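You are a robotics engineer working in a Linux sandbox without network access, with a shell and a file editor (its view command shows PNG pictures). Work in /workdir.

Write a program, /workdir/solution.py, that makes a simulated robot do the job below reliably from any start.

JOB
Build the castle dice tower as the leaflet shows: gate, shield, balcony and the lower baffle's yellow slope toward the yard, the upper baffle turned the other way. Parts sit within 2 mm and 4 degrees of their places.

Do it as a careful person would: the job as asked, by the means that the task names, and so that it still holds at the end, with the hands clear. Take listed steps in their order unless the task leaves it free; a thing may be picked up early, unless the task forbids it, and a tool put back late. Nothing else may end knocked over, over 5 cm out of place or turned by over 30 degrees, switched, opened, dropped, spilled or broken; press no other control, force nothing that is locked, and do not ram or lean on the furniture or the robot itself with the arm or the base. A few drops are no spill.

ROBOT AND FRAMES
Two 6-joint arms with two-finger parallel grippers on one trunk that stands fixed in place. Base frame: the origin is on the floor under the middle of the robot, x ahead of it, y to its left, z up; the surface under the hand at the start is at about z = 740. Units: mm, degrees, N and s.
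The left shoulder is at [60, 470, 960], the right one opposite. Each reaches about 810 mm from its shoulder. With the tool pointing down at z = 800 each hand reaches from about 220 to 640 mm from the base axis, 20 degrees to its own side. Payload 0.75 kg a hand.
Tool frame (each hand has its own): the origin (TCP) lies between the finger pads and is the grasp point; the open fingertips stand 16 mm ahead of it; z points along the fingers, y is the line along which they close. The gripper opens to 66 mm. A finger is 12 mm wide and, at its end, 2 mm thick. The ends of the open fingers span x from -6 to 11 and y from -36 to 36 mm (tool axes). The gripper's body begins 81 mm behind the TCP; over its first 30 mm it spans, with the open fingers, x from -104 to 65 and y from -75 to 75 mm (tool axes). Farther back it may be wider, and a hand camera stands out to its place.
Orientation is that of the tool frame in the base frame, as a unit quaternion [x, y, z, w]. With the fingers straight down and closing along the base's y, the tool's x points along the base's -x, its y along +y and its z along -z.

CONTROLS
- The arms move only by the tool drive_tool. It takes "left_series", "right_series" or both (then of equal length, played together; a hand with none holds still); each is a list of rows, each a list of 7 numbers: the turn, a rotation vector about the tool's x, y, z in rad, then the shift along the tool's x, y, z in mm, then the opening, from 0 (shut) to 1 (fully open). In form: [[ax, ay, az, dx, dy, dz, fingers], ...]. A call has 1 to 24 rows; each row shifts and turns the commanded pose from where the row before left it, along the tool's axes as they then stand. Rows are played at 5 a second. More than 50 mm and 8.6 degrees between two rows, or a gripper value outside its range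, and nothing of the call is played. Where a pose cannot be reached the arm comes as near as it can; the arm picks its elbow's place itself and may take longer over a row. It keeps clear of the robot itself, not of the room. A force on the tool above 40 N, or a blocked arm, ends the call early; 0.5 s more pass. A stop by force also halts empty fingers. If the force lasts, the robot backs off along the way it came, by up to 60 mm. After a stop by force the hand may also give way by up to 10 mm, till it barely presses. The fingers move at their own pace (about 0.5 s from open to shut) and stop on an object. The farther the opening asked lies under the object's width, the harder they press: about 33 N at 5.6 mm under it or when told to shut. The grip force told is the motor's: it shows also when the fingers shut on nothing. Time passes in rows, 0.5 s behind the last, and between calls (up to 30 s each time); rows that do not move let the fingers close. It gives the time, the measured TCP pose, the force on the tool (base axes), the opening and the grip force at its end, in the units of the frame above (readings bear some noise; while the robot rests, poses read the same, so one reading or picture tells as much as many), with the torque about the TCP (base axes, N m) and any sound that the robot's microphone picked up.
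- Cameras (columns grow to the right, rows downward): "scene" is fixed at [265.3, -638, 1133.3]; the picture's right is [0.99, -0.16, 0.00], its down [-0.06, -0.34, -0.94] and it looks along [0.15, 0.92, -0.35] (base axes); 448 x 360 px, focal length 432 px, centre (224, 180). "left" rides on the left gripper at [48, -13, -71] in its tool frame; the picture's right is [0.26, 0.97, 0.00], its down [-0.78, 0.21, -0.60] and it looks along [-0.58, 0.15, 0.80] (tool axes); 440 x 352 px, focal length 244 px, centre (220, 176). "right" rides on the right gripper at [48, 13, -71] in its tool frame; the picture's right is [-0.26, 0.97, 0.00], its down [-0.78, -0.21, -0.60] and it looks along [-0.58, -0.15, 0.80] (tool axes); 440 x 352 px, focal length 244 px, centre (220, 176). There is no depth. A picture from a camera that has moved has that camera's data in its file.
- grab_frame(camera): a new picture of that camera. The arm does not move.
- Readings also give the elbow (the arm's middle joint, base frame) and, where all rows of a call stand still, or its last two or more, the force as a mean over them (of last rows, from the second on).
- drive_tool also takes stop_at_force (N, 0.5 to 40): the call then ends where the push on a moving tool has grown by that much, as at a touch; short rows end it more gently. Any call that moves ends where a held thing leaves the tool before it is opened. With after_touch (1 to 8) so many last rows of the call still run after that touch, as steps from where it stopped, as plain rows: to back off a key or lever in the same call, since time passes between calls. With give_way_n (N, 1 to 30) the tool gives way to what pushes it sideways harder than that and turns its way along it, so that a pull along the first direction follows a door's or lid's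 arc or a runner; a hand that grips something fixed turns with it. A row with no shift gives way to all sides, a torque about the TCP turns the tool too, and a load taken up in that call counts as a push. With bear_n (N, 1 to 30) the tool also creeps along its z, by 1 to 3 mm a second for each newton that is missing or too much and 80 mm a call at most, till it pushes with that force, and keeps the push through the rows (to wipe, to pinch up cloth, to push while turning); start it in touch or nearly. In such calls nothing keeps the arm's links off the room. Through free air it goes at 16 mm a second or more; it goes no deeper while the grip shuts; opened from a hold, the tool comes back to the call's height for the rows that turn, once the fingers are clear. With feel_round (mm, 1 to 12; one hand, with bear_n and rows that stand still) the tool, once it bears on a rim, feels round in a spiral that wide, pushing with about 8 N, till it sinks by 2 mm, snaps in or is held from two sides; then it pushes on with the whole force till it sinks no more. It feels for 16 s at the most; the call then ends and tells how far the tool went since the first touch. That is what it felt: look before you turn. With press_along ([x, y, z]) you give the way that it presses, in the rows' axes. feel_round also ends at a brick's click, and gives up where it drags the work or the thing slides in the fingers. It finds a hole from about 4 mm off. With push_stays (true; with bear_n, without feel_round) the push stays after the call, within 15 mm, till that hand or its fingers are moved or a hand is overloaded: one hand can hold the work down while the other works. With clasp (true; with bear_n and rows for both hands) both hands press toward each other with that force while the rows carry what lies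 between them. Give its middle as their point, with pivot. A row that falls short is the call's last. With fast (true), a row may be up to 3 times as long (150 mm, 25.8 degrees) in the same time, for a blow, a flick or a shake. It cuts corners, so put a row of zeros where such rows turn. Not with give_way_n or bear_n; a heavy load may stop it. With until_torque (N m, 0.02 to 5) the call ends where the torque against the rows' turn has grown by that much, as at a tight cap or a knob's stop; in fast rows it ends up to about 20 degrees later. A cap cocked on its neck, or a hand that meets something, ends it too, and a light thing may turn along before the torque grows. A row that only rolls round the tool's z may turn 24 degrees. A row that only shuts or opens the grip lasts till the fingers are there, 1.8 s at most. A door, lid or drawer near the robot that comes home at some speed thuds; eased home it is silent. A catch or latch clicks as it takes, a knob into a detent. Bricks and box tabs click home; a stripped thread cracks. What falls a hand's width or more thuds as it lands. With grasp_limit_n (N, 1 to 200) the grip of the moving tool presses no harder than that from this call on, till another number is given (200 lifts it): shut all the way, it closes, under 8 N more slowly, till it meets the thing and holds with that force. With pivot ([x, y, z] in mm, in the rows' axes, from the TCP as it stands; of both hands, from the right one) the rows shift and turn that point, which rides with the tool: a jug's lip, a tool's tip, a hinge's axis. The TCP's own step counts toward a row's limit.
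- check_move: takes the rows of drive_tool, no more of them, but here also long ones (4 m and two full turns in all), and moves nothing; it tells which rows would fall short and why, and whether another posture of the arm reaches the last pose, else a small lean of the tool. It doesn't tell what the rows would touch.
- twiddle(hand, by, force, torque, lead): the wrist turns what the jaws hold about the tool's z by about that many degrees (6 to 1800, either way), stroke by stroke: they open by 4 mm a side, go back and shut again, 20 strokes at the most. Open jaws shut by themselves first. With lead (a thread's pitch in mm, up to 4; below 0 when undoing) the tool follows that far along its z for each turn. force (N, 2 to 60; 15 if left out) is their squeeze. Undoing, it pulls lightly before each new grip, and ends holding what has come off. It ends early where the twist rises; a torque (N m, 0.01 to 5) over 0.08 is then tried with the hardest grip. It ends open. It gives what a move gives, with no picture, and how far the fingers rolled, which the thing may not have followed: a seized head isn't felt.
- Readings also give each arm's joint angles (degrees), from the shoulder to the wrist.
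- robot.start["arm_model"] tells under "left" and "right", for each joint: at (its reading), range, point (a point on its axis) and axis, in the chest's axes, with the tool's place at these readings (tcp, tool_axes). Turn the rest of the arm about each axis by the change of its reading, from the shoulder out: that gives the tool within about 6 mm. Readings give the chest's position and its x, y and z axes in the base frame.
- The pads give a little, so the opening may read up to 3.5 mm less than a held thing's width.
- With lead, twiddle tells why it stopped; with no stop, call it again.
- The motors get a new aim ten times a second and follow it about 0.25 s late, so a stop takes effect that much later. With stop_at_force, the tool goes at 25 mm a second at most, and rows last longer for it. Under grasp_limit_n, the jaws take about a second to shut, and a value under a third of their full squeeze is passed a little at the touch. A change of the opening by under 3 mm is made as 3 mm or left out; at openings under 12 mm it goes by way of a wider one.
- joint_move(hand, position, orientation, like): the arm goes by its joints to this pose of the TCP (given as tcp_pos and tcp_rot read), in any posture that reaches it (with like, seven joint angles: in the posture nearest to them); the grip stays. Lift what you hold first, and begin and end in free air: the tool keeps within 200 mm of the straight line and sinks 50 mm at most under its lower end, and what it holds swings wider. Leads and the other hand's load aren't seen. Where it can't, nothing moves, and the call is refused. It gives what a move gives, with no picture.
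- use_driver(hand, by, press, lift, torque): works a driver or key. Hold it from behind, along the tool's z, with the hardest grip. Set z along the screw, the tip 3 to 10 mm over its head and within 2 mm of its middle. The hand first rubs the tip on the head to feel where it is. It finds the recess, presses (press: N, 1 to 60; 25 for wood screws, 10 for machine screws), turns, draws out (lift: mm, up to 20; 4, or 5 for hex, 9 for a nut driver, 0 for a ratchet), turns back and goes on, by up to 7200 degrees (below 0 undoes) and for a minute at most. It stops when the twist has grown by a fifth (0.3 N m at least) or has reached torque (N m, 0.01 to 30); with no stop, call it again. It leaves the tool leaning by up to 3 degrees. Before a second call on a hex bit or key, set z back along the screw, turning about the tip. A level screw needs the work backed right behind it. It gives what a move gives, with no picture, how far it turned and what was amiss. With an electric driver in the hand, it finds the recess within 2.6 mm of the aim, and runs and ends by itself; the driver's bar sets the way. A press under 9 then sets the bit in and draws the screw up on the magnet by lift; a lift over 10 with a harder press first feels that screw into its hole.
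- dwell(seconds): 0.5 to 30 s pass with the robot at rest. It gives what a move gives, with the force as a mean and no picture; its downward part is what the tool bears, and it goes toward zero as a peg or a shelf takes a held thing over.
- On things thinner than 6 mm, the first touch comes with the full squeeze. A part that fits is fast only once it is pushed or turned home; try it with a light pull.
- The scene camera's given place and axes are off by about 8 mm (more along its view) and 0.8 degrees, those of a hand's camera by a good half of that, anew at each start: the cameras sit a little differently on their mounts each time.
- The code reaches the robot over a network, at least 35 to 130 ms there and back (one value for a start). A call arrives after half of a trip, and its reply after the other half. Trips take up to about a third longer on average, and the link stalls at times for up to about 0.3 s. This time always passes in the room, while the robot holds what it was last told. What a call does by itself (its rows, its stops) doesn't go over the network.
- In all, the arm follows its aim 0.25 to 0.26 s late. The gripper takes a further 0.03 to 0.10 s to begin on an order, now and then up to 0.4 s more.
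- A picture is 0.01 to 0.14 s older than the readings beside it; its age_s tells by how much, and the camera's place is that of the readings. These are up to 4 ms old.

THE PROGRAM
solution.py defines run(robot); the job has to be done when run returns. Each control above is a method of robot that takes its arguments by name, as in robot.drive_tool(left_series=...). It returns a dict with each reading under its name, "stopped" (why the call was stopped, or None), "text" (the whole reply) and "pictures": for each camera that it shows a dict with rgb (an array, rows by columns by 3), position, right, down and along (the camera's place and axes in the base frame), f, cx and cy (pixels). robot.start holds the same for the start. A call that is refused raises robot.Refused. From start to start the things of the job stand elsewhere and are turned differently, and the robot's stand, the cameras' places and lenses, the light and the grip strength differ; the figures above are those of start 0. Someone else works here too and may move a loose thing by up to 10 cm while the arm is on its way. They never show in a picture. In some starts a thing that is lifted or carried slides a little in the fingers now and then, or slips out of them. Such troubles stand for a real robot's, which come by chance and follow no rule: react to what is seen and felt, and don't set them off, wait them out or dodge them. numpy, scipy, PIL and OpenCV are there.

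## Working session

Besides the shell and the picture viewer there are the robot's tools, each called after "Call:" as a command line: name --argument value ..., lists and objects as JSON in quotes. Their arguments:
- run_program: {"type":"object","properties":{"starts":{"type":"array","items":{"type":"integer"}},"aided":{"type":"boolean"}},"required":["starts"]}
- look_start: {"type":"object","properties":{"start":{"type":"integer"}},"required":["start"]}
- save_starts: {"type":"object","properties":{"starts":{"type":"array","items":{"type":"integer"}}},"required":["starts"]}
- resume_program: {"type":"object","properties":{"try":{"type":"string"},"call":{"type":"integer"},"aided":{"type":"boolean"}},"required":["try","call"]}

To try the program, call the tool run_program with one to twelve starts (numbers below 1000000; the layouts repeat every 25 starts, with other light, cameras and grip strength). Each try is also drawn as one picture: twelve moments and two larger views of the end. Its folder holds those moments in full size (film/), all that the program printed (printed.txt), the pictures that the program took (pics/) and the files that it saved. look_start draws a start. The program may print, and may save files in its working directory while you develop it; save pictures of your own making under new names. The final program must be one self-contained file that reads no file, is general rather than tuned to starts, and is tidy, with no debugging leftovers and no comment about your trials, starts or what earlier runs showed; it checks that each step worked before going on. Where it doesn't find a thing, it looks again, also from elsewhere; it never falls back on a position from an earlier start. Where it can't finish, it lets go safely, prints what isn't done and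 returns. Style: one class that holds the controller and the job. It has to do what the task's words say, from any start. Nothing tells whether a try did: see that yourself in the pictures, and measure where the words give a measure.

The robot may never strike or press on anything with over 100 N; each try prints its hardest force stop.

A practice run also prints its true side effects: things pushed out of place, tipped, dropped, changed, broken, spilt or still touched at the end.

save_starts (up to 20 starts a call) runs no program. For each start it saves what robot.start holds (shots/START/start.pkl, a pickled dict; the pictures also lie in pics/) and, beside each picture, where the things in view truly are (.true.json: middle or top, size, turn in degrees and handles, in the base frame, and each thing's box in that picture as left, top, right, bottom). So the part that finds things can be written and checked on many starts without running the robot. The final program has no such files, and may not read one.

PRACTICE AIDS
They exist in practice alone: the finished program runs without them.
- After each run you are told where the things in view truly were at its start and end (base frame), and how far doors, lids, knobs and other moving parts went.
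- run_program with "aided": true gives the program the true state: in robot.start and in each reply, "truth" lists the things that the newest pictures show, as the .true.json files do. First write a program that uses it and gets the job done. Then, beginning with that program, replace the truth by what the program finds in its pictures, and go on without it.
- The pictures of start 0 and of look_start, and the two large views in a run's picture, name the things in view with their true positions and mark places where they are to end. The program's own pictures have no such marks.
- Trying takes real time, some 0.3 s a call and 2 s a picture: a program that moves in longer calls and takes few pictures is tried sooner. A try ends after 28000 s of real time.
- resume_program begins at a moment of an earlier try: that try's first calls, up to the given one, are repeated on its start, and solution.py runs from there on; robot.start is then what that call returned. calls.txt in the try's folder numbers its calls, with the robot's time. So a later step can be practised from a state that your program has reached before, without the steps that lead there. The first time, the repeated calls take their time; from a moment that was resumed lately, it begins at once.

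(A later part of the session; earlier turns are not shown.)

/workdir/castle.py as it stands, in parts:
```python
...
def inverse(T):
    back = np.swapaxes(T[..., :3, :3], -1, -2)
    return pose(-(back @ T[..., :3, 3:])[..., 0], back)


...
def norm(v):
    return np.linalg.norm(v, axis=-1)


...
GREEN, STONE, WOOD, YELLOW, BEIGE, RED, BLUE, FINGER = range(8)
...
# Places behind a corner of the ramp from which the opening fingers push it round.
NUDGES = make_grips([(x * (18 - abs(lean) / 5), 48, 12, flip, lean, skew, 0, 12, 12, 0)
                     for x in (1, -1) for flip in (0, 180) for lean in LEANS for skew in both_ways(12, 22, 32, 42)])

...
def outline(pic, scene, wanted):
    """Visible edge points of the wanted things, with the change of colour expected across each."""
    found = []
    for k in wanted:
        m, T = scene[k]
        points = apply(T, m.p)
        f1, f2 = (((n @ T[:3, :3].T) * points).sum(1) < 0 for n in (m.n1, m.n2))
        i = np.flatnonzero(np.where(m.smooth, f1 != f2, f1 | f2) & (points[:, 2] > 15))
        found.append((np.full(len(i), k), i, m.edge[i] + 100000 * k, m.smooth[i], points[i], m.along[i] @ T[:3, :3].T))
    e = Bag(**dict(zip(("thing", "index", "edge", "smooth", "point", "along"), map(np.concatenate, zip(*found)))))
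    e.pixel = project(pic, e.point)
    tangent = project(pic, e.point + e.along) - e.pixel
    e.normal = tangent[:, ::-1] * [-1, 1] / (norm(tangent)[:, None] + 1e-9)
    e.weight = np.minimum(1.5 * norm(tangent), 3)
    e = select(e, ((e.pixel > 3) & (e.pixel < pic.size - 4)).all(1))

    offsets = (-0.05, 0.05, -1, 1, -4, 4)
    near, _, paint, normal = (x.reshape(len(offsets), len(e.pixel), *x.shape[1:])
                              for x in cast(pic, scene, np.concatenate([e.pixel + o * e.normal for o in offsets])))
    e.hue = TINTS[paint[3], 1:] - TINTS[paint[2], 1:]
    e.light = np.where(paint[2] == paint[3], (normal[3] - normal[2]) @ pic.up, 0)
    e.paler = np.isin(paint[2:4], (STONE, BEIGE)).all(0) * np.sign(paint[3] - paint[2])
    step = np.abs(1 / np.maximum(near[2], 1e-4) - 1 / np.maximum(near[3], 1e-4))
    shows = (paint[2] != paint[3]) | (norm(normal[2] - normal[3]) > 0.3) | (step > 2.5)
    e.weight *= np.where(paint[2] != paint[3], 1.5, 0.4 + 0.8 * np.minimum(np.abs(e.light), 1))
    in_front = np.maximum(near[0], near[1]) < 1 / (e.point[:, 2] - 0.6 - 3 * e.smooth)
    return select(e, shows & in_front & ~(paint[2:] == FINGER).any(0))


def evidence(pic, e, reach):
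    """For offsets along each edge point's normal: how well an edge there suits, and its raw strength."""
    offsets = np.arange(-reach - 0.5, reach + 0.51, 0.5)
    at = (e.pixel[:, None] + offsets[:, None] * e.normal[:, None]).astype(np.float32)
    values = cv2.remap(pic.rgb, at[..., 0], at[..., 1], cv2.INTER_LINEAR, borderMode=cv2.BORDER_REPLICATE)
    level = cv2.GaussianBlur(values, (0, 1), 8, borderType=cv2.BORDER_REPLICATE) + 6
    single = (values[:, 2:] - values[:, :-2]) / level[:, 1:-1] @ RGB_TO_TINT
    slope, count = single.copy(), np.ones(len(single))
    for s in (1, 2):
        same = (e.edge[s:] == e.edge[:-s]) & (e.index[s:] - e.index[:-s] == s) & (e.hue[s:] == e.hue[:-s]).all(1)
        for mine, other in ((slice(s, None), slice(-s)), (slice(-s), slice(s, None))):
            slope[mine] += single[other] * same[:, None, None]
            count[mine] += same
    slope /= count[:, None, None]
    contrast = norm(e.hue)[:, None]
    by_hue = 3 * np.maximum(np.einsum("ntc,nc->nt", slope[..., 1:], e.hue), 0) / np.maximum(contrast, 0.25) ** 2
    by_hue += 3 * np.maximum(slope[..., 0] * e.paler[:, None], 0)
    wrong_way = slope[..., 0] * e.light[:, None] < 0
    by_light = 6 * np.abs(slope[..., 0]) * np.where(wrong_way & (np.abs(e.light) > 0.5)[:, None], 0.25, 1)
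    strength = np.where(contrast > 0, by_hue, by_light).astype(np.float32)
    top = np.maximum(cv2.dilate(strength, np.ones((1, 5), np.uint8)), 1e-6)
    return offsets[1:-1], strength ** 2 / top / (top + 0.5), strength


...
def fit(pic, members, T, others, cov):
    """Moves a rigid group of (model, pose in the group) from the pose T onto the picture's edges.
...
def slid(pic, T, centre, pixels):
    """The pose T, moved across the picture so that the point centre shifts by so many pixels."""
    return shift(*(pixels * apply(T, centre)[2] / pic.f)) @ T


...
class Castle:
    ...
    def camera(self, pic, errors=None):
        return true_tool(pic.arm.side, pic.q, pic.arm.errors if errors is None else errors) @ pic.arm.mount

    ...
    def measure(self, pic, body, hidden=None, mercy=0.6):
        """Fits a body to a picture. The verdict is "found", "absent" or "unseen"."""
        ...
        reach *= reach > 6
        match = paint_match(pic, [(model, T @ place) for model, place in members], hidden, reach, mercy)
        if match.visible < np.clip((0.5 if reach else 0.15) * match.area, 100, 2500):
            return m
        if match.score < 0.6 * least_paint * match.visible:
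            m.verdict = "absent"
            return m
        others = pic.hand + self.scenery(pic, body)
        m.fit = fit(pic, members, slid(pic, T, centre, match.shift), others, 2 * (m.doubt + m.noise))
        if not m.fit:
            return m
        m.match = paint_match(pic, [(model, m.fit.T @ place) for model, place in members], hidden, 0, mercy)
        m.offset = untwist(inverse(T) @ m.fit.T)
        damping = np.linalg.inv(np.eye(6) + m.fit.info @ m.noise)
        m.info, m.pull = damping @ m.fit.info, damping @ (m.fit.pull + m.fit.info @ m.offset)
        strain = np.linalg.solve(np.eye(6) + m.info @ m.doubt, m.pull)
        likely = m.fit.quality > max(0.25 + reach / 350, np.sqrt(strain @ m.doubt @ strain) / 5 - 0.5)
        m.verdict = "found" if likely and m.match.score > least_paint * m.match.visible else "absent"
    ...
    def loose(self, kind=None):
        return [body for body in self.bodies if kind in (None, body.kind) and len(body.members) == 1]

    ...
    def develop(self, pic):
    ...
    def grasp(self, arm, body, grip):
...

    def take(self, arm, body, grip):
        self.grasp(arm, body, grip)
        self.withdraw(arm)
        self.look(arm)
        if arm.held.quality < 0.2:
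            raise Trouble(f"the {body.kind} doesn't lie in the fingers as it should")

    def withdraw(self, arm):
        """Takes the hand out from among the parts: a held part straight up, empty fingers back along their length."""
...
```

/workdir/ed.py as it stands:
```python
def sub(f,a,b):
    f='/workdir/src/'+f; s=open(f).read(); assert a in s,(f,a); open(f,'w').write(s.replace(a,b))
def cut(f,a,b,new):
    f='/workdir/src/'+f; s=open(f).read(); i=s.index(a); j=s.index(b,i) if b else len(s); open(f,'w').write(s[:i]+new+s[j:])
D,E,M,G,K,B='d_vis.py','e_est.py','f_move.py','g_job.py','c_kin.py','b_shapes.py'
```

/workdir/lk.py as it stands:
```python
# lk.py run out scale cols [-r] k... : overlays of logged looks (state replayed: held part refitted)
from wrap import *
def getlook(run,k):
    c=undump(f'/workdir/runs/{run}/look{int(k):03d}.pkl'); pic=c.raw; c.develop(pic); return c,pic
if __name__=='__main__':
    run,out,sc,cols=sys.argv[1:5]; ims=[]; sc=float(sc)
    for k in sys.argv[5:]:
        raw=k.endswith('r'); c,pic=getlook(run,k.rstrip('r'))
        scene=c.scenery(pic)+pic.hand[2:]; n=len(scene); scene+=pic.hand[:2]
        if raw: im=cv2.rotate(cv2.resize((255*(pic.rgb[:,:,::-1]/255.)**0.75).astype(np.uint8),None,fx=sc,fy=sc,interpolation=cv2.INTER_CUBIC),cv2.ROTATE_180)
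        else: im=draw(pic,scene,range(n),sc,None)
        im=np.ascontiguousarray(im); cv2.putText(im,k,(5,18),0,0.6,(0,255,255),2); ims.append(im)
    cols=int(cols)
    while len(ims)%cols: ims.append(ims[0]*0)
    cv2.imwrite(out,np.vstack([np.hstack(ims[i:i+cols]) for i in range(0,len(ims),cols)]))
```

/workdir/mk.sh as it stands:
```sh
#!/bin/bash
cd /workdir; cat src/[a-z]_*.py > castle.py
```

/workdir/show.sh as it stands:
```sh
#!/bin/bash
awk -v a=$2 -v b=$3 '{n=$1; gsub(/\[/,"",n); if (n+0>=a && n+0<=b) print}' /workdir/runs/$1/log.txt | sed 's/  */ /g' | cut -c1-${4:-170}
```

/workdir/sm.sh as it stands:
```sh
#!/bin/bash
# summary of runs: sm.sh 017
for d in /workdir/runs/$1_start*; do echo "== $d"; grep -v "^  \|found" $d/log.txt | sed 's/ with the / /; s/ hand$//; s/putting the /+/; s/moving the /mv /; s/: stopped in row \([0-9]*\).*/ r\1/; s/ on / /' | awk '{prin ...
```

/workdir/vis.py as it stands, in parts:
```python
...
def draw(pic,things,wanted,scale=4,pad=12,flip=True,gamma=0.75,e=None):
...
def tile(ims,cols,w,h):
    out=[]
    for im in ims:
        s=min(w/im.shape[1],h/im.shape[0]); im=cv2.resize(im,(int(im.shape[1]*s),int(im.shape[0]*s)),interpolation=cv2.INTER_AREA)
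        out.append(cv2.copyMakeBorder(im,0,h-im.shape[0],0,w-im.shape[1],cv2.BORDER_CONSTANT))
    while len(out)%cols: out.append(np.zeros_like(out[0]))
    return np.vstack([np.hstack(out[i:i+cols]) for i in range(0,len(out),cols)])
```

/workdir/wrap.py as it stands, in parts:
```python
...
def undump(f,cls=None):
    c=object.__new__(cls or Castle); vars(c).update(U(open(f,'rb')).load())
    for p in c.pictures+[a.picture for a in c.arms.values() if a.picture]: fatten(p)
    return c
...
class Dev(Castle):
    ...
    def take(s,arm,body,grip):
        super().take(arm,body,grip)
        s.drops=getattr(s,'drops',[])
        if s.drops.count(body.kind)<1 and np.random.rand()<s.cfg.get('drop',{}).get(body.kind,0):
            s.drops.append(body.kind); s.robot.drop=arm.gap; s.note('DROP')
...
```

```bash
cd /workdir && ./sm.sh 037
```

```text
== /workdir/runs/037_start102
32 NUDGE lean 33 cost 3.3 | 32 pushing the ramp round left | 43 NUDGED [  8.2  -19.97  -0.03   0.02   0.03  15.89] | 43 NUDGE lean 33 cost 5.7 | 43 pushing the ramp round left | 53 NUDGED [  5.36 -15.28   0.    -0.01   0.     8.35] | 53 GRIP ramp lean 53 askew 22 w43 | 53 mv ramp left | 60 TROUBLE the ramp isn't where it was | 65 taking another look at the crown | 67 GRIP turret lean 53 askew 0 w18 | 67 mv turret right | 90 MOVED | 90 GRIP baffle lean 0 askew 36 w5 | 90 mv baffle left | 112 MOVED | 112 none shield | 112 GRIP balcony lean 0 askew 36 w5 | 112 mv balcony right | 131 MOVED | 131 GRIP crown lean 0 askew 36 w7 | 131 mv crown right | 150 MOVED | 150 GRIP gate lean 0 askew 36 w5 | 150 mv gate left | 174 MOVED | 175 end | 
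== /workdir/runs/037_start103
32 no nudge | 32 none ramp | 32 GRIP turret lean 53 askew 0 w18 | 32 mv turret right | 50 MOVED | 50 none baffle | 50 GRIP shield lean 0 askew 36 w5 | 50 mv shield right | 70 MOVED | 70 GRIP balcony lean 0 askew 36 w5 | 70 mv balcony right | 92 MOVED | 92 GRIP crown lean 0 askew 36 w7 | 92 mv crown right | 101 TROUBLE the crown isn't where it was | 102 GRIP gate lean 0 askew 36 w5 | 102 mv gate left | 118 TROUBLE the gate slipped out of the left | 121 end | 
== /workdir/runs/037_start104
32 NUDGE lean 15 cost 3.9 | 32 pushing the ramp round left | 48 NUDGED [ 16.44 -24.82  -0.01  -0.01  -0.03  10.18] | 48 NUDGE lean 33 cost 3.3 | 48 pushing the ramp round left | 60 NUDGED [  8.93 -16.72  -0.01   0.01   0.01   8.42] | 60 none ramp | 60 none turret | 60 GRIP baffle lean 15 askew 36 w5 | 60 mv baffle left | 79 MOVED | 82 GRIP shield lean 0 askew 36 w5 | 82 mv shield right | 103 MOVED | 103 GRIP balcony lean 0 askew 36 w5 | 103 mv balcony right | 125 MOVED | 128 taking another look at the shield | 130 GRIP crown lean 0 askew 36 w7 | 130 mv crown right | 147 MOVED | 147 GRIP gate lean 0 askew 36 w5 | 147 mv gate left | 166 MOVED | 167 end | 
== /workdir/runs/037_start108
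32 NUDGE lean 33 cost 3.3 | 32 pushing the ramp round left | 48 NUDGED [ -7.83 -18.17  -0.02   0.02   0.02 -11.57] | 48 NUDGE lean 33 cost 3.3 | 48 pushing the ramp round left | 58 NUDGED [ -8.01 -22.68   0.    -0.    -0.01 -15.36] | 58 GRIP ramp lean 53 askew 22 w43 | 58 mv ramp left | 76 MOVED | 79 GRIP turret lean 53 askew 0 w18 | 79 mv turret right | 100 MOVED | 100 GRIP baffle lean 0 askew 36 w5 | 100 mv baffle left | 119 MOVED | 119 GRIP shield lean 0 askew 36 w5 | 119 mv shield right | 139 MOVED | 139 GRIP balcony lean 0 askew 36 w5 | 139 mv balcony right | 157 MOVED | 157 GRIP crown lean 0 askew 36 w7 | 157 mv crown right | 160 TROUBLE the crown isn't where it was | 165 taking another look at the crown | 169 GRIP gate lean 0 askew 36 w5 | 169 mv gate left | 189 MOVED | 190 end | 
== /workdir/runs/037_start110
32 taking another look at the shield | 34 no nudge | 34 GRIP ramp lean 53 askew 23 w43 | 34 mv ramp left | 56 MOVED | 56 GRIP turret lean 53 askew 0 w18 | 56 mv turret right | 82 MOVED | 82 GRIP baffle lean 0 askew 36 w5 | 82 mv baffle left | 103 MOVED | 103 none shield | 103 GRIP balcony lean 0 askew 36 w5 | 103 mv balcony right | 123 MOVED | 123 GRIP crown lean 15 askew 36 w7 | 123 mv crown right | 141 MOVED | 141 GRIP gate lean 0 askew 36 w5 | 141 mv gate left | 161 MOVED | 163 end | 
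```

```bash
cd /workdir && ./show.sh 037_start102 53 67 | cut -c1-200;  ./show.sh 037_start103 92 102 | cut -c1-200; python lk.py 037_start102 tmp/o.png 1.3 2 7 8
```

```text
 [53 91s] look6
 [53 91s] guess ramp [0. 0. 1.] -24.0 0.82 0.56
[53 91s 112r] NUDGED [ 5.36 -15.28 0. -0.01 0. 8.35]
[53 91s 114r] GRIP ramp lean 53 askew 22 w43
[53 91s 114r] moving the ramp with the left hand
 [56 102s] look7
 [56 102s] ramp found 0.62 0.86 523 [ 0.84 -1.68 0.22 -0.33 -0.07 -0.19]
 [57 104s] settle 0 [ 1.08 0.33 0.03 -0.29 0.32 -0.07] > [ 1.08 0.33 0.03 -0.29 0.32 -0.07] 0.63
 [59 108s] settle 1 [ 1.13 1.15 -0.11 0. 0.07 -0.15] > [ 0.59 0.04 -0.08 0.33 -0.1 -0.22] 0.48
 [60 108s] look8
 [60 108s] ramp absent 0.19 0.77 556 [ 3.04 -3.09 4.16 -0.22 0.1 0.04]
 [60 108s] baffle absent 0.04 0.78 524 [-0.02 -0.05 0.69 -0.1 0.07 -0.01]
 [60 108s] crown absent 0.06 0.62 207 [-0.07 -0.05 1.03 -0.1 0.07 -0.02]
[60 108s 129r] TROUBLE the ramp isn't where it was
 [63 116s] look9
 [63 116s] gate found 0.52 0.95 1123 [ 0.27 0.06 0.45 -0.02 -0.55 0.01]
 [63 116s] yard found 0.56 0.95 1678 [-0.84 -0.37 -1.03 -1.21 0.23 0.15]
 [63 116s] guess ramp [0. 0. 1.] -24.0 0.81 0.58
 [63 116s] guess baffle [0. 0. 1.] 168.0 0.68 0.51
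 [65 118s] look10
 [65 118s] baffle found 0.48 0.9 844 [-0.68 -0.01 -1.34 -0.17 -0.12 -0.34]
 [65 118s] yard found 0.54 0.93 2020 [-0.23 -0.57 -0.99 -0.77 0.35 0.09]
 [65 118s] ramp found 0.64 0.89 227 [-1.49 -0.78 2.66 -0.22 -0.5 0.19]
 [65 118s] gate found 0.5 0.96 1598 [ 0.02 -0.16 0.21 0.15 0.05 0.03]
 [65 118s] baffle found 0.45 0.94 273 [ 0.14 -0.26 -0.22 -0.21 0.16 -0.01]
 [65 118s] guess crown [0. 0. 1.] -156.0 0.79 0.52
 [65 118s] guess crown [0. 0. 1.] 24.0 0.76 0.44
[65 118s 141r] taking another look at the crown
 [67 122s] look11
 [67 122s] crown found 0.53 0.84 1472 [-0.58 -0.52 -0.46 -0.21 0.43 0.24]
 [67 122s] turret found 0.45 0.8 127 [-1.15 -0.86 -0.05 -0.28 0.2 -1.91]
 [67 122s] baffle found 0.51 0.92 877 [ 0.62 -1.69 0.32 -0.14 0.21 -0.05]
 [67 122s] balcony found 0.61 0.95 300 [ 0.16 -0.38 -0.64 0.01 0.06 -0.07]
[67 122s 145r] GRIP turret lean 53 askew 0 w18
[67 122s 145r] moving the turret with the right hand
 [92 160s] look15
 [92 160s] balcony found 0.54 0.96 1895 [-0.17 0.3 0.64 0.28 0.11 0.08]
[92 160s 214r] MOVED
[92 160s 214r] GRIP crown lean 0 askew 36 w7
[92 160s 214r] moving the crown with the right hand
 [94 166s] look16
 [94 166s] crown found 0.5 0.88 2117 [ 1.34 -0.23 0.36 -0.14 0.63 -0.11]
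 [96 169s] settle 1 [-0.15 2.35 -0.93 -0.16 -0.11 -0.22] > [ 0.62 -0.31 -0.49 0.1 -0.16 -0.11] 0.42
 [100 176s] settle 3 [-0.58 2.56 -0.66 -0.29 -0.2 -0.29] > [ 0.11 1.24 -0.28 -0.27 -0.38 -0.32] 1.11
 [101 176s] look17
 [101 176s] crown absent
 [101 176s] guess crown [0. 0. 1.] 180.0 0.91 0.48
 [101 176s] guess crown [0. 0. 1.] 0.0 0.85 0.4
[101 176s 231r] TROUBLE the crown isn't where it was
[102 180s 235r] GRIP gate lean 0 askew 36 w5
[102 180s 235r] moving the gate with the left hand
```

View /workdir/tmp/o.png

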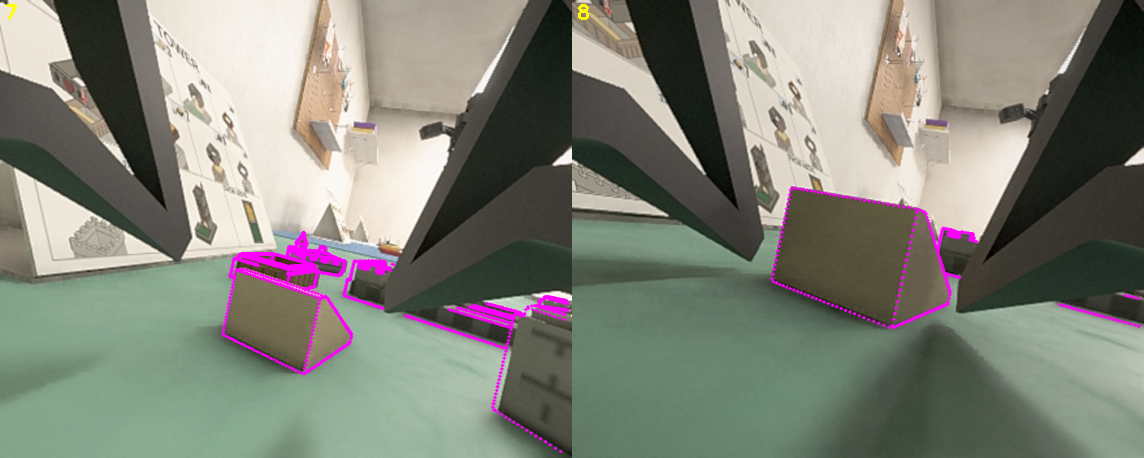

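```bash
cd /workdir && cat > e7.py <<'E'
from ed import *
sub(D,'''    e.paler = np.isin''','''    e.against_room = (paint[2:4] == GREEN).any(0) & (e.point @ pic.up > -0.25 * norm(e.point))
    e.paler = np.isin''')
sub(D,'''    strength = np.where(contrast > 0, by_hue, by_light).astype(np.float32)''',
'''    strength = np.where(contrast > 0, np.maximum(by_hue, 0.6 * by_light * e.against_room[:, None]), by_light).astype(np.float32)''')
sub(K,'(x * (18 - abs(lean) / 5), 48,','(x, 48,')
sub(K,'for x in (1, -1) for flip','for x in (17, -17) for flip')
sub(G,'''    def take(self, arm, body, grip):
        self.grasp(arm, body, grip)
''','''    def take(self, arm, body, grip):
        grip.cost += 1  # stays if this fails, so that other grips get their turn
        self.grasp(arm, body, grip)
''')
sub(G,'''doesn't lie in the fingers as it should")
''','''doesn't lie in the fingers as it should")
        grip.cost -= 1
''')
E
python e7.py && ./mk.sh && cat > t58.py <<'E'
from wrap import *
c=undump(f'runs/{sys.argv[1]}/look{int(sys.argv[2]):03d}.pkl'); pic=c.develop(c.raw)
for b in c.bodies:
    m=c.measure(pic,b); print(b.kind,m.verdict,*([round(m.fit.quality,2),m.offset] if getattr(m,'fit',None) else []))
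E
python t58.py 037_start102 8; python t58.py 037_start102 7; cat t34.py | head -30; grep -h "GRIP\|held\|absent" runs/037_start1{10,08}/log.txt | cut -c1-110 | head -50
```

```text
gate unseen
baffle unseen
yard found 0.68 [-0.53  0.8   0.77  1.05 -0.55 -0.02]
baffle unseen
shield unseen
balcony unseen
crown unseen
turret unseen
ramp absent 0.25 [ 1.1  -0.65  4.46  0.03 -0.17  0.85]
gate found 0.38 [ 1.26  3.16  1.85  0.5   0.38 -0.47]
baffle unseen
yard found 0.57 [-0.26  3.74  0.47  0.6   0.51 -0.12]
baffle found 0.61 [ 2.29  2.04 -0.22 -0.19 -0.47 -0.33]
shield unseen
balcony unseen
crown found 0.62 [ 3.73 -0.78  0.3  -0.86  0.25 -0.47]
turret unseen
ramp found 0.63 [ 0.83 -1.65  0.24 -0.32 -0.07 -0.18]
# replay the surveys of logged runs: t34.py gain part
from wrap import *
gain=float(sys.argv[1])
for d in sorted(glob.glob('runs/02[05789]_start*')+glob.glob('runs/0[3-9]*_start*'))[int(sys.argv[2])::2]:
    ck=sorted(glob.glob(d+'/ck*.pkl'))
    if not ck: continue
    old=U(open(ck[0],'rb')).load(); s=int(d.split('start')[1]); st=pickle.load(open('shots/0/start.pkl','rb')); c=Castle(Bag(start=st))
    raw=[Bag(arm=c.arms[p.arm.side],q=p.q,gap=p.gap,clock=1,shot=dict(p.shot,rgb=np.minimum(255,np.asarray(p.shot['rgb'])*min(gain,np.exp(5.3-p.arm.table[0]))))) for p in old['pictures'][:14]]
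    for arm in c.arms.values():
        shots=[p.shot for p in raw if p.arm is arm]; arm.table=table_colour(shots)
        arm.mount=find_mount(make_picture(dict(shots[0],rgb=np.max([x['rgb'] for x in shots],0)),arm.table),arm.side,66)
    if len(sys.argv)>3: raw=[raw[i] for i in np.random.permutation(14)]
    gone=[]; f0=c.forget
    def fg(b):
        if b.lead<np.inf: gone.append(f'{b.kind}({b.T[0,3]:.0f},{b.T[1,3]:.0f};{b.support:.2f})')
        f0(b)
    V=[]; c.trace=lambda *v: V.append(f'{v[1][:3]}{v[2]:.2f}') if 'votes' in v[0] and v[2]<0.68 else 0
    c.forget=fg; t0=time.time(); c.take_stock([c.develop(p) for p in raw]); tr=truth(s); bad=[]
    for b in c.bodies:
        k,T=min(tr,key=lambda t:norm(t[1][:2,3]-b.T[:2,3])); e=untwist(inverse(T)@b.T)
        if k!=b.kind or norm(e[:2])>25 or abs(e[5])>8 and k!='turret' or b.lead<SURE: bad.append(f'{b.kind}/{k} d{norm(e[:2]):.0f} a{e[5]:.0f} lead{b.lead:.0f}')
    print(d[5:],'min support %.2f'%min(b.support for b in c.bodies),c.missing() or '',bad or '',gone or '',*V,'%.0fs'%(time.time()-t0),flush=True)
[34 59s 81r] GRIP ramp lean 53 askew 23 w43
  [47 84s] look4 held 0.52 [ -1.46  -2.54   1.92 -11.87  -0.36  -0.01]
  [51 93s] look5 held 0.55 [-0.23 -0.17  0.01  0.08 -1.68  0.41]
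[56 101s 127r] GRIP turret lean 53 askew 0 w18
  [71 129s] look9 held 0.54 [ 0.14 -0.23 -0.   -0.25 -0.46  0.31]
  [77 144s] look10 held 0.51 [ 2.24 -0.08  2.1  -0.32  0.01  0.46]
[82 152s 184r] GRIP baffle lean 0 askew 36 w5
  [95 174s] look14 held 0.41 [ 0.5   0.16  0.74  1.13 -1.12 -0.9 ]
  [98 181s] look15 held 0.45 [-0.08  0.21  0.15  0.53  0.43  0.06]
[103 190s 235r] GRIP balcony lean 0 askew 36 w5
  [115 211s] look19 held 0.53 [-0.07 -0.56 -1.37 -0.73  0.52 -0.15]
  [118 218s] look20 held 0.51 [ 0.01  0.01 -0.06  0.38 -0.13  0.09]
[123 226s 275r] GRIP crown lean 15 askew 36 w7
  [131 237s] look24 held 0.44 [-0.89 -0.18  1.27  0.32  3.58  1.2 ]
  [135 248s] look25 held 0.55 [-0.42 -0.62  1.17  0.12 -0.32  0.23]
[141 258s 322r] GRIP gate lean 0 askew 36 w5
  [151 276s] look29 held 0.44 [ 0.41  0.27 -1.69  0.86 -0.49 -0.6 ]
  [156 288s] look30 held 0.48 [-0.14 -0.17  0.47 -0.15  0.18  0.12]
[58 97s 126r] GRIP ramp lean 53 askew 22 w43
  [66 114s]      gate absent 0.23 0.97 207 [ 0.18 -0.46 -1.04 -0.38 -0.15 -0.02]
  [69 118s] look9 held 0.42 [ 2.25  1.78 -2.9   6.08  0.67  5.07]
  [71 123s] look10 held 0.44 [ 0.2  -0.71 -1.41 -1.34 -1.68 -2.16]
[79 140s 176r] GRIP turret lean 53 askew 0 w18
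  [90 158s] look15 held 0.34 [-0.17 -0.43  0.21 -0.11 -0.18  0.25]
  [95 171s] look16 held 0.36 [-0.13  0.12 -0.02 -0.26 -0.3   0.38]
[100 179s 225r] GRIP baffle lean 0 askew 36 w5
  [111 199s] look20 held 0.36 [ 0.82  0.38 -1.46 -1.16 -1.08  0.42]
  [114 205s] look21 held 0.37 [-0.03  0.96  0.23  0.95  0.06  0.1 ]
[119 214s 267r] GRIP shield lean 0 askew 36 w5
  [130 234s] look25 held 0.4 [ 0.08  0.02  2.31  3.25 -0.61  0.14]
  [134 246s] look26 held 0.4 [ 0.43  0.01  1.59 -1.6   0.17 -0.29]
[139 255s 325r] GRIP balcony lean 0 askew 36 w5
  [149 273s] look30 held 0.39 [ 0.48 -0.52 -1.   -0.56 -0.59 -0.02]
  [152 281s] look31 held 0.36 [-0.01  0.19  0.27  0.24 -0.07  0.06]
[157 289s 371r] GRIP crown lean 0 askew 36 w7
  [160 298s]      crown absent
[169 314s 401r] GRIP gate lean 0 askew 36 w5
  [181 332s] look39 held 0.35 [-0.19  0.26  4.26  3.05  0.84 -0.4 ]
  [184 340s] look40 held 0.31 [ 0.01 -0.14  0.12 -0.46  0.07  0.02]
```

```bash
cd /workdir && cat lk.py; cat > t59.py <<'E'
from wrap import *
c=undump(f'runs/{sys.argv[1]}/look{int(sys.argv[2]):03d}.pkl'); pic=c.develop(c.raw)
b=c.loose(sys.argv[3])[0]; m=c.measure(pic,b); T=inverse(c.camera(pic))@b.T
print(np.sqrt(np.diag(m.doubt)),c.camera(pic)[:3,3])
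cv2.imwrite('tmp/o.png',tile([draw(pic,[(MODELS[b.kind],X)]+pic.hand,[0],4,20) for X in (T,m.fit.T)],2,760,620))
E
python t59.py 037_start102 8 ramp
```

```text
# lk.py run out scale cols [-r] k... : overlays of logged looks (state replayed: held part refitted)
from wrap import *
def getlook(run,k):
    c=undump(f'/workdir/runs/{run}/look{int(k):03d}.pkl'); pic=c.raw; c.develop(pic); return c,pic
if __name__=='__main__':
    run,out,sc,cols=sys.argv[1:5]; ims=[]; sc=float(sc)
    for k in sys.argv[5:]:
        raw=k.endswith('r'); c,pic=getlook(run,k.rstrip('r'))
        scene=c.scenery(pic)+pic.hand[2:]; n=len(scene); scene+=pic.hand[:2]
        if raw: im=cv2.rotate(cv2.resize((255*(pic.rgb[:,:,::-1]/255.)**0.75).astype(np.uint8),None,fx=sc,fy=sc,interpolation=cv2.INTER_CUBIC),cv2.ROTATE_180)
        else: im=draw(pic,scene,range(n),sc,None)
        im=np.ascontiguousarray(im); cv2.putText(im,k,(5,18),0,0.6,(0,255,255),2); ims.append(im)
    cols=int(cols)
    while len(ims)%cols: ims.append(ims[0]*0)
    cv2.imwrite(out,np.vstack([np.hstack(ims[i:i+cols]) for i in range(0,len(ims),cols)]))
[0.81 1.53 0.43 0.16 0.16 0.45] [577.6  330.97 764.35]
```

View /workdir/tmp/o.png

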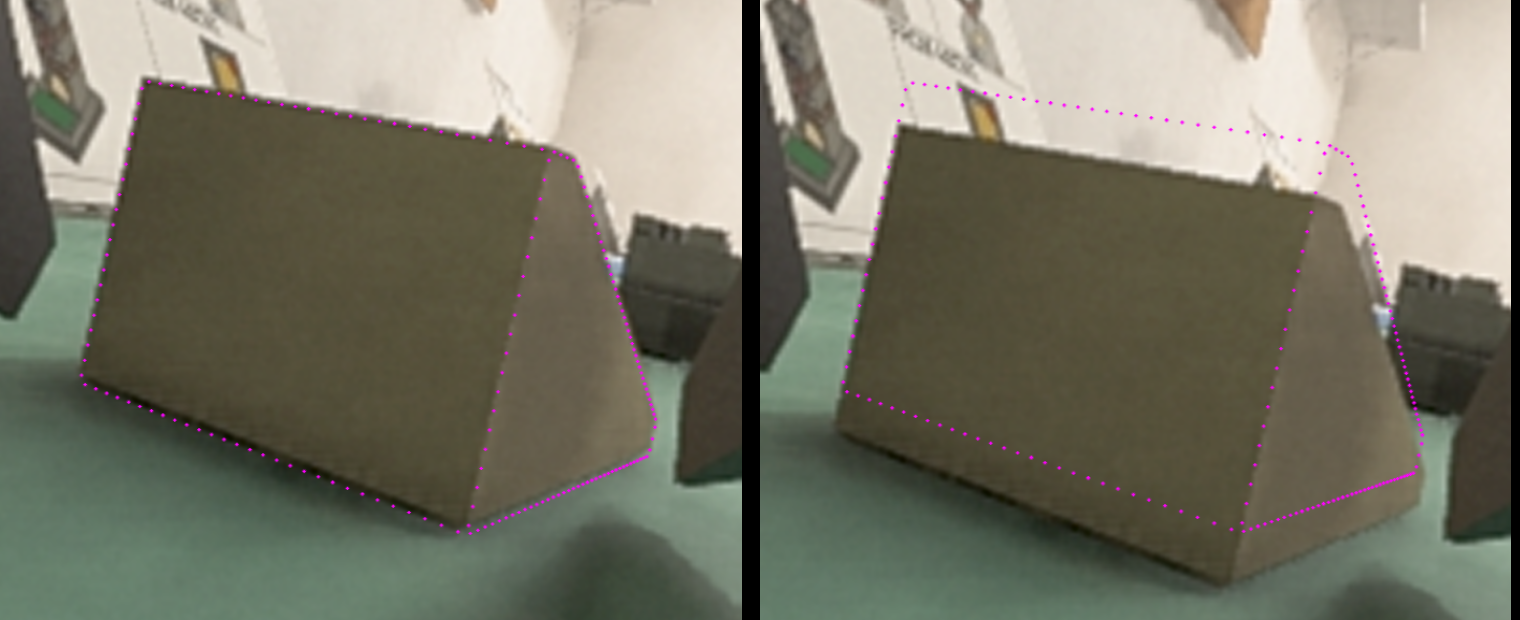

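```bash
cd /workdir && cat > e8.py <<'E'
from ed import *
sub(E,'''        m.fit = fit(pic, members, slid(pic, T, centre, match.shift), others, 2 * (m.doubt + m.noise))
''','''        starts = [slid(pic, T, centre, match.shift)] + [T] * int(norm(match.shift) > 4)
        fits = [fit(pic, members, start, others, 2 * (m.doubt + m.noise)) for start in starts]
        m.fit = max(filter(None, fits), key=lambda found: found.quality, default=None)
''')
E
python e8.py && ./mk.sh && python t58.py 037_start102 8 | grep ramp; sed -i 's/0.6 \* by_light \* e.against_room/0.0 * by_light * e.against_room/' castle.py;  python t58.py 037_start102 8 | grep ramp; ./mk.sh
```

```text
ramp found 0.65 [-0.01  0.32  0.45 -0.28  0.07 -0.05]
ramp found 0.5 [ 0.06  0.08  0.43 -0.3   0.05 -0.08]
```

```bash
cd /workdir && cat tmp/src_ctx7/[a-g]_*.py > oldcastle.py && cat > t60.py <<'E'
from wrap import *
import oldcastle as O
rng=np.random.default_rng(0); fs=sorted(glob.glob('runs/03[357]_start*/look*.pkl')); n=0; t=[0,0]
for f in [fs[i] for i in rng.permutation(len(fs))[:700]][int(sys.argv[1])::2]:
    c=undump(f); pic=c.develop(c.raw)
    for b in c.bodies:
        t0=time.time(); a=O.Castle.measure(c,pic,b); t1=time.time(); m=c.measure(pic,b); t[0]+=t1-t0; t[1]+=time.time()-t1; n+=a.verdict!='unseen'
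        q=lambda m: f"{m.verdict} {m.fit.quality:.2f} {m.offset.round(1)}" if getattr(m,'fit',None) else m.verdict
        if a.verdict!=m.verdict or a.verdict=='found' and norm(a.offset[:3]-m.offset[:3])>3: print(f[5:],b.kind,q(a),'>',q(m),flush=True)
print(n,t)
E
python t60.py 0 > tmp/a0.txt & python t60.py 1 > tmp/a1.txt; wait; cat tmp/a0.txt tmp/a1.txt | cut -c1-190
```

```text
037_start108/look007.pkl gate absent 0.25 [ 3.7 -2.1  5.7 -1.7 -0.4 -0. ] > found 0.46 [ 3.2  1.8  1.9  0.8 -0.4 -0.2]
037_start102/look012.pkl baffle absent 0.16 [22.8 -5.4 15.7 -0.6 -0.7  1.2] > found 0.52 [-2.1 -0.4  1.6 -0.3  0.3 -0.2]
037_start102/look008.pkl ramp absent 0.19 [ 3.  -3.   4.1 -0.2  0.1 -0. ] > found 0.65 [-0.   0.3  0.5 -0.3  0.1 -0. ]
559 [54.61037468910217, 55.19345259666443]
033_start51/look013.pkl yard absent 0.37 [ -0.7 -10.8   4.2   1.   -1.1   1.3] > found 0.58 [ -0.3 -12.9   0.2   0.3  -0.1   0.7]
035_start82/look008.pkl yard found 0.38 [-0.1  7.9  3.9  1.2 -0.4  0.3] > found 0.65 [-0.8  8.3  0.1  0.   0.1  0.5]
035_start79/look048.pkl yard found 0.39 [-0.2 -0.4 -1.3 -0.1 -1.7 -0.2] > found 0.40 [ 2.7 -1.5 -2.2 -0.3 -1.6 -0.2]
037_start103/look003.pkl ramp found 0.60 [-1.4  0.2  0.1 -0.1 -0.1  0.1] > found 0.64 [ 2.7  1.2  0.1 -0.  -0.  -0. ]
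037_start102/look022.pkl ramp found 0.58 [-2.2 -6.2  0.1  0.4 -0.1 -0.2] > found 0.59 [-1.5 -3.1 -1.1  0.1 -0.  -0. ]
037_start102/look007.pkl gate absent 0.26 [ 2.2 -1.3  1.9  0.1  0.  -0.2] > found 0.41 [-1.8  1.   0.2 -0.4  0.2 -0.4]
037_start102/look007.pkl crown found 0.32 [ 1.4  0.3  2.3 -0.6 -0.5 -0.4] > found 0.62 [ 3.7 -0.8  0.3 -0.9  0.3 -0.5]
037_start102/look023.pkl ramp found 0.58 [-0.2 -2.4  0.6  0.1  0.1 -0.1] > found 0.64 [ 0.4  0.6 -0.6  0.3  0.  -0.1]
033_start58/look031.pkl ramp found 0.51 [ 1.   2.4 -2.7 -1.5 -0.4  0.4] > found 0.51 [-0.1 -2.2  1.4 -4.9 -1.2 -0.6]
637 [55.3430380821228, 55.33959674835205]
```

Call:
run_program --starts '[100,101,105,106,107,109,111,127,128,133]' --aided true

```text
start 100: the program ran to its end; ended at 789 s after 498 calls; force stops 0; side effects: none; picture: runs/038_start100/film.png
truly, at the start (base frame, mm): castle courtyard middle [342.0, 100.0, 754.0], turned 135.0 degrees; beige ramp middle [249.0, 256.0, 755.0], turned 52.0 degrees; gate storey middle [396.0, 261.0, 762.0], turned 37.0 degrees; baffle floor middle [483.0, 280.0, 750.0], turned 2.0 degrees; shield storey middle [535.0, -51.0, 756.0], turned 153.0 degrees; baffle floor middle [574.0, 348.0, 750.0], turned 16.0 degrees; balcony storey middle [377.0, -77.0, 756.0], turned -26.0 degrees; battlements middle [560.0, 172.0, 755.0], turned 74.0 degrees; red roofed turret middle [537.0, 104.0, 758.0], turned -86.0 degrees; leaflet middle [737.0, 79.0, 873.0], turned -91.0 degrees
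truly, at the end (base frame, mm): castle courtyard middle [312.0, 27.0, 754.0], turned 129.0 degrees; gate storey middle [288.0, 7.0, 778.0], turned 130.0 degrees; baffle floor middle [288.0, 7.0, 806.0], turned 130.0 degrees; shield storey middle [287.0, 7.0, 828.0], turned 130.0 degrees; baffle floor middle [287.0, 6.0, 850.0], turned -50.0 degrees; balcony storey middle [290.0, 9.0, 872.0], turned 130.0 degrees; battlements middle [287.0, 6.0, 899.0], turned 130.0 degrees; red roofed turret middle [253.0, 5.0, 924.0], turned -116.0 degrees
calls 498 real 1615 members [9]

start 101: the program ran to its end; ended at 679 s after 393 calls; force stops 0; side effects: none; picture: runs/038_start101/film.png
truly, at the start (base frame, mm): castle courtyard middle [556.0, 75.0, 754.0], turned 100.0 degrees; beige ramp middle [378.0, 162.0, 755.0], turned 161.0 degrees; gate storey middle [379.0, 315.0, 762.0], turned 161.0 degrees; baffle floor middle [403.0, -18.0, 750.0], turned -65.0 degrees; shield storey middle [294.0, 45.0, 756.0], turned 171.0 degrees; baffle floor middle [481.0, 272.0, 750.0], turned -175.0 degrees; balcony storey middle [474.0, -225.0, 756.0], turned 147.0 degrees; battlements middle [599.0, 240.0, 755.0], turned -39.0 degrees; red roofed turret middle [493.0, -29.0, 758.0], turned -90.0 degrees
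truly, at the end (base frame, mm): castle courtyard middle [343.0, 12.0, 754.0], turned 111.0 degrees; gate storey middle [313.0, 1.0, 778.0], turned 111.0 degrees; baffle floor middle [313.0, 1.0, 850.0], turned -68.0 degrees; shield storey middle [313.0, 1.0, 828.0], turned 111.0 degrees; baffle floor middle [313.0, 1.0, 806.0], turned 111.0 degrees; balcony storey middle [317.0, 2.0, 872.0], turned 112.0 degrees; battlements middle [313.0, 0.0, 899.0], turned 112.0 degrees; red roofed turret middle [280.0, 10.0, 924.0], turned -80.0 degrees
calls 393 real 1200 members [9]

start 105: the program ran to its end; ended at 635 s after 370 calls; force stops 0; side effects: none; picture: runs/038_start105/film.png
truly, at the start (base frame, mm): castle courtyard middle [561.0, 202.0, 754.0], turned -72.0 degrees; beige ramp middle [329.0, 141.0, 755.0], turned 69.0 degrees; gate storey middle [287.0, 242.0, 762.0], turned -134.0 degrees; baffle floor middle [487.0, 389.0, 750.0], turned 138.0 degrees; shield storey middle [422.0, -75.0, 756.0], turned -178.0 degrees; baffle floor middle [607.0, 410.0, 750.0], turned 126.0 degrees; balcony storey middle [506.0, -147.0, 756.0], turned 57.0 degrees; battlements middle [440.0, 24.0, 755.0], turned 7.0 degrees; red roofed turret middle [322.0, -101.0, 758.0], turned 145.0 degrees
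truly, at the end (base frame, mm): castle courtyard middle [298.0, 36.0, 754.0], turned -168.0 degrees; beige ramp middle [305.0, 5.0, 771.0], turned -168.0 degrees; gate storey middle [304.0, 4.0, 778.0], turned -168.0 degrees; baffle floor middle [304.0, 4.0, 806.0], turned -168.0 degrees; shield storey middle [304.0, 4.0, 828.0], turned -168.0 degrees; baffle floor middle [304.0, 3.0, 850.0], turned 12.0 degrees; balcony storey middle [303.0, 7.0, 872.0], turned -168.0 degrees; battlements middle [303.0, 3.0, 899.0], turned -168.0 degrees; red roofed turret middle [288.0, -28.0, 924.0], turned 48.0 degrees
calls 370 real 1157 members [9]

start 106: the program ran to its end; ended at 725 s after 413 calls; force stops 0; side effects: none; picture: runs/038_start106/film.png
truly, at the start (base frame, mm): castle courtyard middle [494.0, -113.0, 754.0], turned 175.0 degrees; beige ramp middle [504.0, -258.0, 755.0], turned -62.0 degrees; gate storey middle [564.0, 226.0, 762.0], turned 51.0 degrees; baffle floor middle [339.0, 9.0, 750.0], turned 48.0 degrees; shield storey middle [306.0, -138.0, 756.0], turned -154.0 degrees; baffle floor middle [523.0, 77.0, 750.0], turned -37.0 degrees; balcony storey middle [439.0, -371.0, 756.0], turned 11.0 degrees; battlements middle [553.0, -354.0, 755.0], turned 11.0 degrees; red roofed turret middle [593.0, -72.0, 758.0], turned -77.0 degrees
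truly, at the end (base frame, mm): castle courtyard middle [324.0, 31.0, 754.0], turned 180.0 degrees; beige ramp middle [323.0, -1.0, 771.0], turned 180.0 degrees; gate storey middle [323.0, -1.0, 778.0], turned 180.0 degrees; baffle floor middle [323.0, -1.0, 806.0], turned 180.0 degrees; shield storey middle [323.0, -1.0, 828.0], turned 180.0 degrees; baffle floor middle [323.0, -1.0, 850.0], turned 0.0 degrees; balcony storey middle [323.0, 3.0, 872.0], turned 180.0 degrees; battlements middle [322.0, -2.0, 899.0], turned 180.0 degrees; red roofed turret middle [301.0, -28.0, 924.0], turned 161.0 degrees
calls 413 real 1247 members [9]

start 107: the program ran to its end; ended at 721 s after 416 calls; force stops 0; side effects: none; picture: runs/038_start107/film.png
truly, at the start (base frame, mm): castle courtyard middle [567.0, 51.0, 754.0], turned -75.0 degrees; beige ramp middle [347.0, -110.0, 755.0], turned -6.0 degrees; gate storey middle [519.0, 236.0, 762.0], turned 45.0 degrees; baffle floor middle [615.0, -87.0, 750.0], turned -103.0 degrees; shield storey middle [557.0, -260.0, 756.0], turned -82.0 degrees; baffle floor middle [571.0, 390.0, 750.0], turned 31.0 degrees; balcony storey middle [516.0, -146.0, 756.0], turned -109.0 degrees; battlements middle [421.0, 140.0, 755.0], turned 157.0 degrees; red roofed turret middle [434.0, 41.0, 758.0], turned -32.0 degrees
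truly, at the end (base frame, mm): castle courtyard middle [296.0, 7.0, 754.0], turned -109.0 degrees; gate storey middle [327.0, -4.0, 778.0], turned -109.0 degrees; baffle floor middle [327.0, -4.0, 806.0], turned -109.0 degrees; shield storey middle [327.0, -3.0, 828.0], turned -109.0 degrees; baffle floor middle [327.0, -3.0, 850.0], turned 71.0 degrees; balcony storey middle [323.0, -2.0, 872.0], turned -109.0 degrees; battlements middle [327.0, -3.0, 899.0], turned -109.0 degrees; red roofed turret middle [345.0, -32.0, 924.0], turned -91.0 degrees
calls 416 real 1307 members [9]

start 109: the program ran to its end; ended at 711 s after 410 calls; force stops 0; side effects: none; picture: runs/038_start109/film.png
truly, at the start (base frame, mm): castle courtyard middle [569.0, 177.0, 754.0], turned 94.0 degrees; beige ramp middle [567.0, 435.0, 755.0], turned -144.0 degrees; gate storey middle [425.0, 228.0, 762.0], turned 177.0 degrees; baffle floor middle [585.0, 304.0, 750.0], turned 173.0 degrees; shield storey middle [444.0, -17.0, 756.0], turned -72.0 degrees; baffle floor middle [725.0, 309.0, 750.0], turned -61.0 degrees; balcony storey middle [594.0, -187.0, 756.0], turned -130.0 degrees; battlements middle [554.0, 18.0, 755.0], turned 158.0 degrees; red roofed turret middle [433.0, -95.0, 758.0], turned -179.0 degrees
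truly, at the end (base frame, mm): castle courtyard middle [329.0, 41.0, 754.0], turned 142.0 degrees; beige ramp middle [309.0, 16.0, 771.0], turned 142.0 degrees; gate storey middle [309.0, 16.0, 778.0], turned 142.0 degrees; baffle floor middle [309.0, 16.0, 806.0], turned 142.0 degrees; shield storey middle [308.0, 16.0, 828.0], turned 142.0 degrees; baffle floor middle [308.0, 16.0, 850.0], turned -38.0 degrees; balcony storey middle [311.0, 20.0, 872.0], turned 142.0 degrees; battlements middle [308.0, 16.0, 899.0], turned 142.0 degrees; red roofed turret middle [275.0, 9.0, 924.0], turned -49.0 degrees
calls 410 real 1262 members [9]

start 111: the program ran to its end; ended at 648 s after 381 calls; force stops 0; side effects: none; picture: runs/038_start111/film.png
truly, at the start (base frame, mm): castle courtyard middle [400.0, 321.0, 754.0], turned -73.0 degrees; beige ramp middle [535.0, 528.0, 755.0], turned -174.0 degrees; gate storey middle [601.0, 77.0, 762.0], turned -178.0 degrees; baffle floor middle [589.0, 396.0, 750.0], turned 98.0 degrees; shield storey middle [423.0, -131.0, 756.0], turned -103.0 degrees; baffle floor middle [349.0, 463.0, 750.0], turned -60.0 degrees; balcony storey middle [323.0, 137.0, 756.0], turned 142.0 degrees; battlements middle [481.0, 194.0, 755.0], turned 67.0 degrees; red roofed turret middle [437.0, 72.0, 758.0], turned 86.0 degrees
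truly, at the end (base frame, mm): castle courtyard middle [322.0, 6.0, 754.0], turned 57.0 degrees; gate storey middle [295.0, 24.0, 778.0], turned 58.0 degrees; baffle floor middle [295.0, 24.0, 850.0], turned -122.0 degrees; shield storey middle [295.0, 24.0, 828.0], turned 58.0 degrees; baffle floor middle [295.0, 24.0, 806.0], turned 58.0 degrees; balcony storey middle [299.0, 22.0, 872.0], turned 58.0 degrees; battlements middle [295.0, 25.0, 899.0], turned 58.0 degrees; red roofed turret middle [284.0, 57.0, 924.0], turned 84.0 degrees
calls 381 real 1112 members [9]

start 127: the program ran to its end; ended at 868 s after 482 calls; force stops 0; side effects: none; picture: runs/038_start127/film.png
truly, at the start (base frame, mm): castle courtyard middle [480.0, 55.0, 754.0], turned 70.0 degrees; beige ramp middle [600.0, 255.0, 755.0], turned -43.0 degrees; gate storey middle [462.0, 241.0, 762.0], turned 37.0 degrees; baffle floor middle [631.0, 91.0, 750.0], turned 166.0 degrees; shield storey middle [299.0, -49.0, 756.0], turned 16.0 degrees; baffle floor middle [747.0, 347.0, 750.0], turned 10.0 degrees; balcony storey middle [473.0, -105.0, 756.0], turned 169.0 degrees; battlements middle [616.0, -72.0, 755.0], turned -151.0 degrees; red roofed turret middle [660.0, -210.0, 758.0], turned -23.0 degrees
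truly, at the end (base frame, mm): castle courtyard middle [328.0, -3.0, 754.0], turned 80.0 degrees; beige ramp middle [297.0, 2.0, 771.0], turned 80.0 degrees; gate storey middle [297.0, 3.0, 778.0], turned 80.0 degrees; baffle floor middle [297.0, 3.0, 806.0], turned 81.0 degrees; shield storey middle [297.0, 3.0, 828.0], turned 81.0 degrees; baffle floor middle [297.0, 2.0, 850.0], turned -99.0 degrees; balcony storey middle [301.0, 2.0, 872.0], turned 82.0 degrees; battlements middle [297.0, 2.0, 899.0], turned 82.0 degrees; red roofed turret middle [273.0, 27.0, 924.0], turned -16.0 degrees
calls 482 real 1549 members [9]

start 128: the program ran to its end; ended at 639 s after 385 calls; force stops 0; side effects: none; picture: runs/038_start128/film.png
truly, at the start (base frame, mm): castle courtyard middle [402.0, 89.0, 754.0], turned -60.0 degrees; beige ramp middle [571.0, 122.0, 755.0], turned -114.0 degrees; gate storey middle [468.0, 265.0, 762.0], turned -49.0 degrees; baffle floor middle [610.0, -13.0, 750.0], turned -88.0 degrees; shield storey middle [503.0, -38.0, 756.0], turned 106.0 degrees; baffle floor middle [506.0, 362.0, 750.0], turned -65.0 degrees; balcony storey middle [378.0, -154.0, 756.0], turned 113.0 degrees; battlements middle [631.0, -209.0, 755.0], turned 180.0 degrees; red roofed turret middle [487.0, -189.0, 758.0], turned -50.0 degrees
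truly, at the end (base frame, mm): castle courtyard middle [285.0, -29.0, 754.0], turned -9.0 degrees; beige ramp middle [290.0, 2.0, 771.0], turned -9.0 degrees; gate storey middle [290.0, 3.0, 778.0], turned -8.0 degrees; baffle floor middle [290.0, 3.0, 850.0], turned 172.0 degrees; shield storey middle [290.0, 3.0, 828.0], turned -8.0 degrees; baffle floor middle [290.0, 3.0, 806.0], turned -8.0 degrees; balcony storey middle [289.0, -1.0, 872.0], turned -8.0 degrees; battlements middle [290.0, 3.0, 899.0], turned -8.0 degrees; red roofed turret middle [314.0, 26.0, 924.0], turned -13.0 degrees
calls 385 real 1173 members [9]

start 133: the program ran to its end; ended at 664 s after 370 calls; force stops 0; side effects: none; picture: runs/038_start133/film.png
truly, at the start (base frame, mm): castle courtyard middle [590.0, 18.0, 754.0], turned 70.0 degrees; beige ramp middle [449.0, 301.0, 755.0], turned -66.0 degrees; gate storey middle [615.0, 319.0, 762.0], turned -84.0 degrees; baffle floor middle [634.0, 235.0, 750.0], turned 105.0 degrees; shield storey middle [429.0, -74.0, 756.0], turned -20.0 degrees; baffle floor middle [403.0, 53.0, 750.0], turned 51.0 degrees; balcony storey middle [431.0, -220.0, 756.0], turned -121.0 degrees; battlements middle [578.0, -203.0, 755.0], turned 180.0 degrees; red roofed turret middle [644.0, -151.0, 758.0], turned -65.0 degrees
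truly, at the end (base frame, mm): castle courtyard middle [327.0, -7.0, 754.0], turned 80.0 degrees; gate storey middle [296.0, -2.0, 778.0], turned 80.0 degrees; baffle floor middle [296.0, -2.0, 850.0], turned -99.0 degrees; shield storey middle [296.0, -2.0, 828.0], turned 81.0 degrees; baffle floor middle [296.0, -2.0, 806.0], turned 80.0 degrees; balcony storey middle [300.0, -3.0, 872.0], turned 81.0 degrees; battlements middle [295.0, -2.0, 899.0], turned 81.0 degrees; red roofed turret middle [273.0, 23.0, 924.0], turned 121.0 degrees
calls 370 real 1162 members [9]
```

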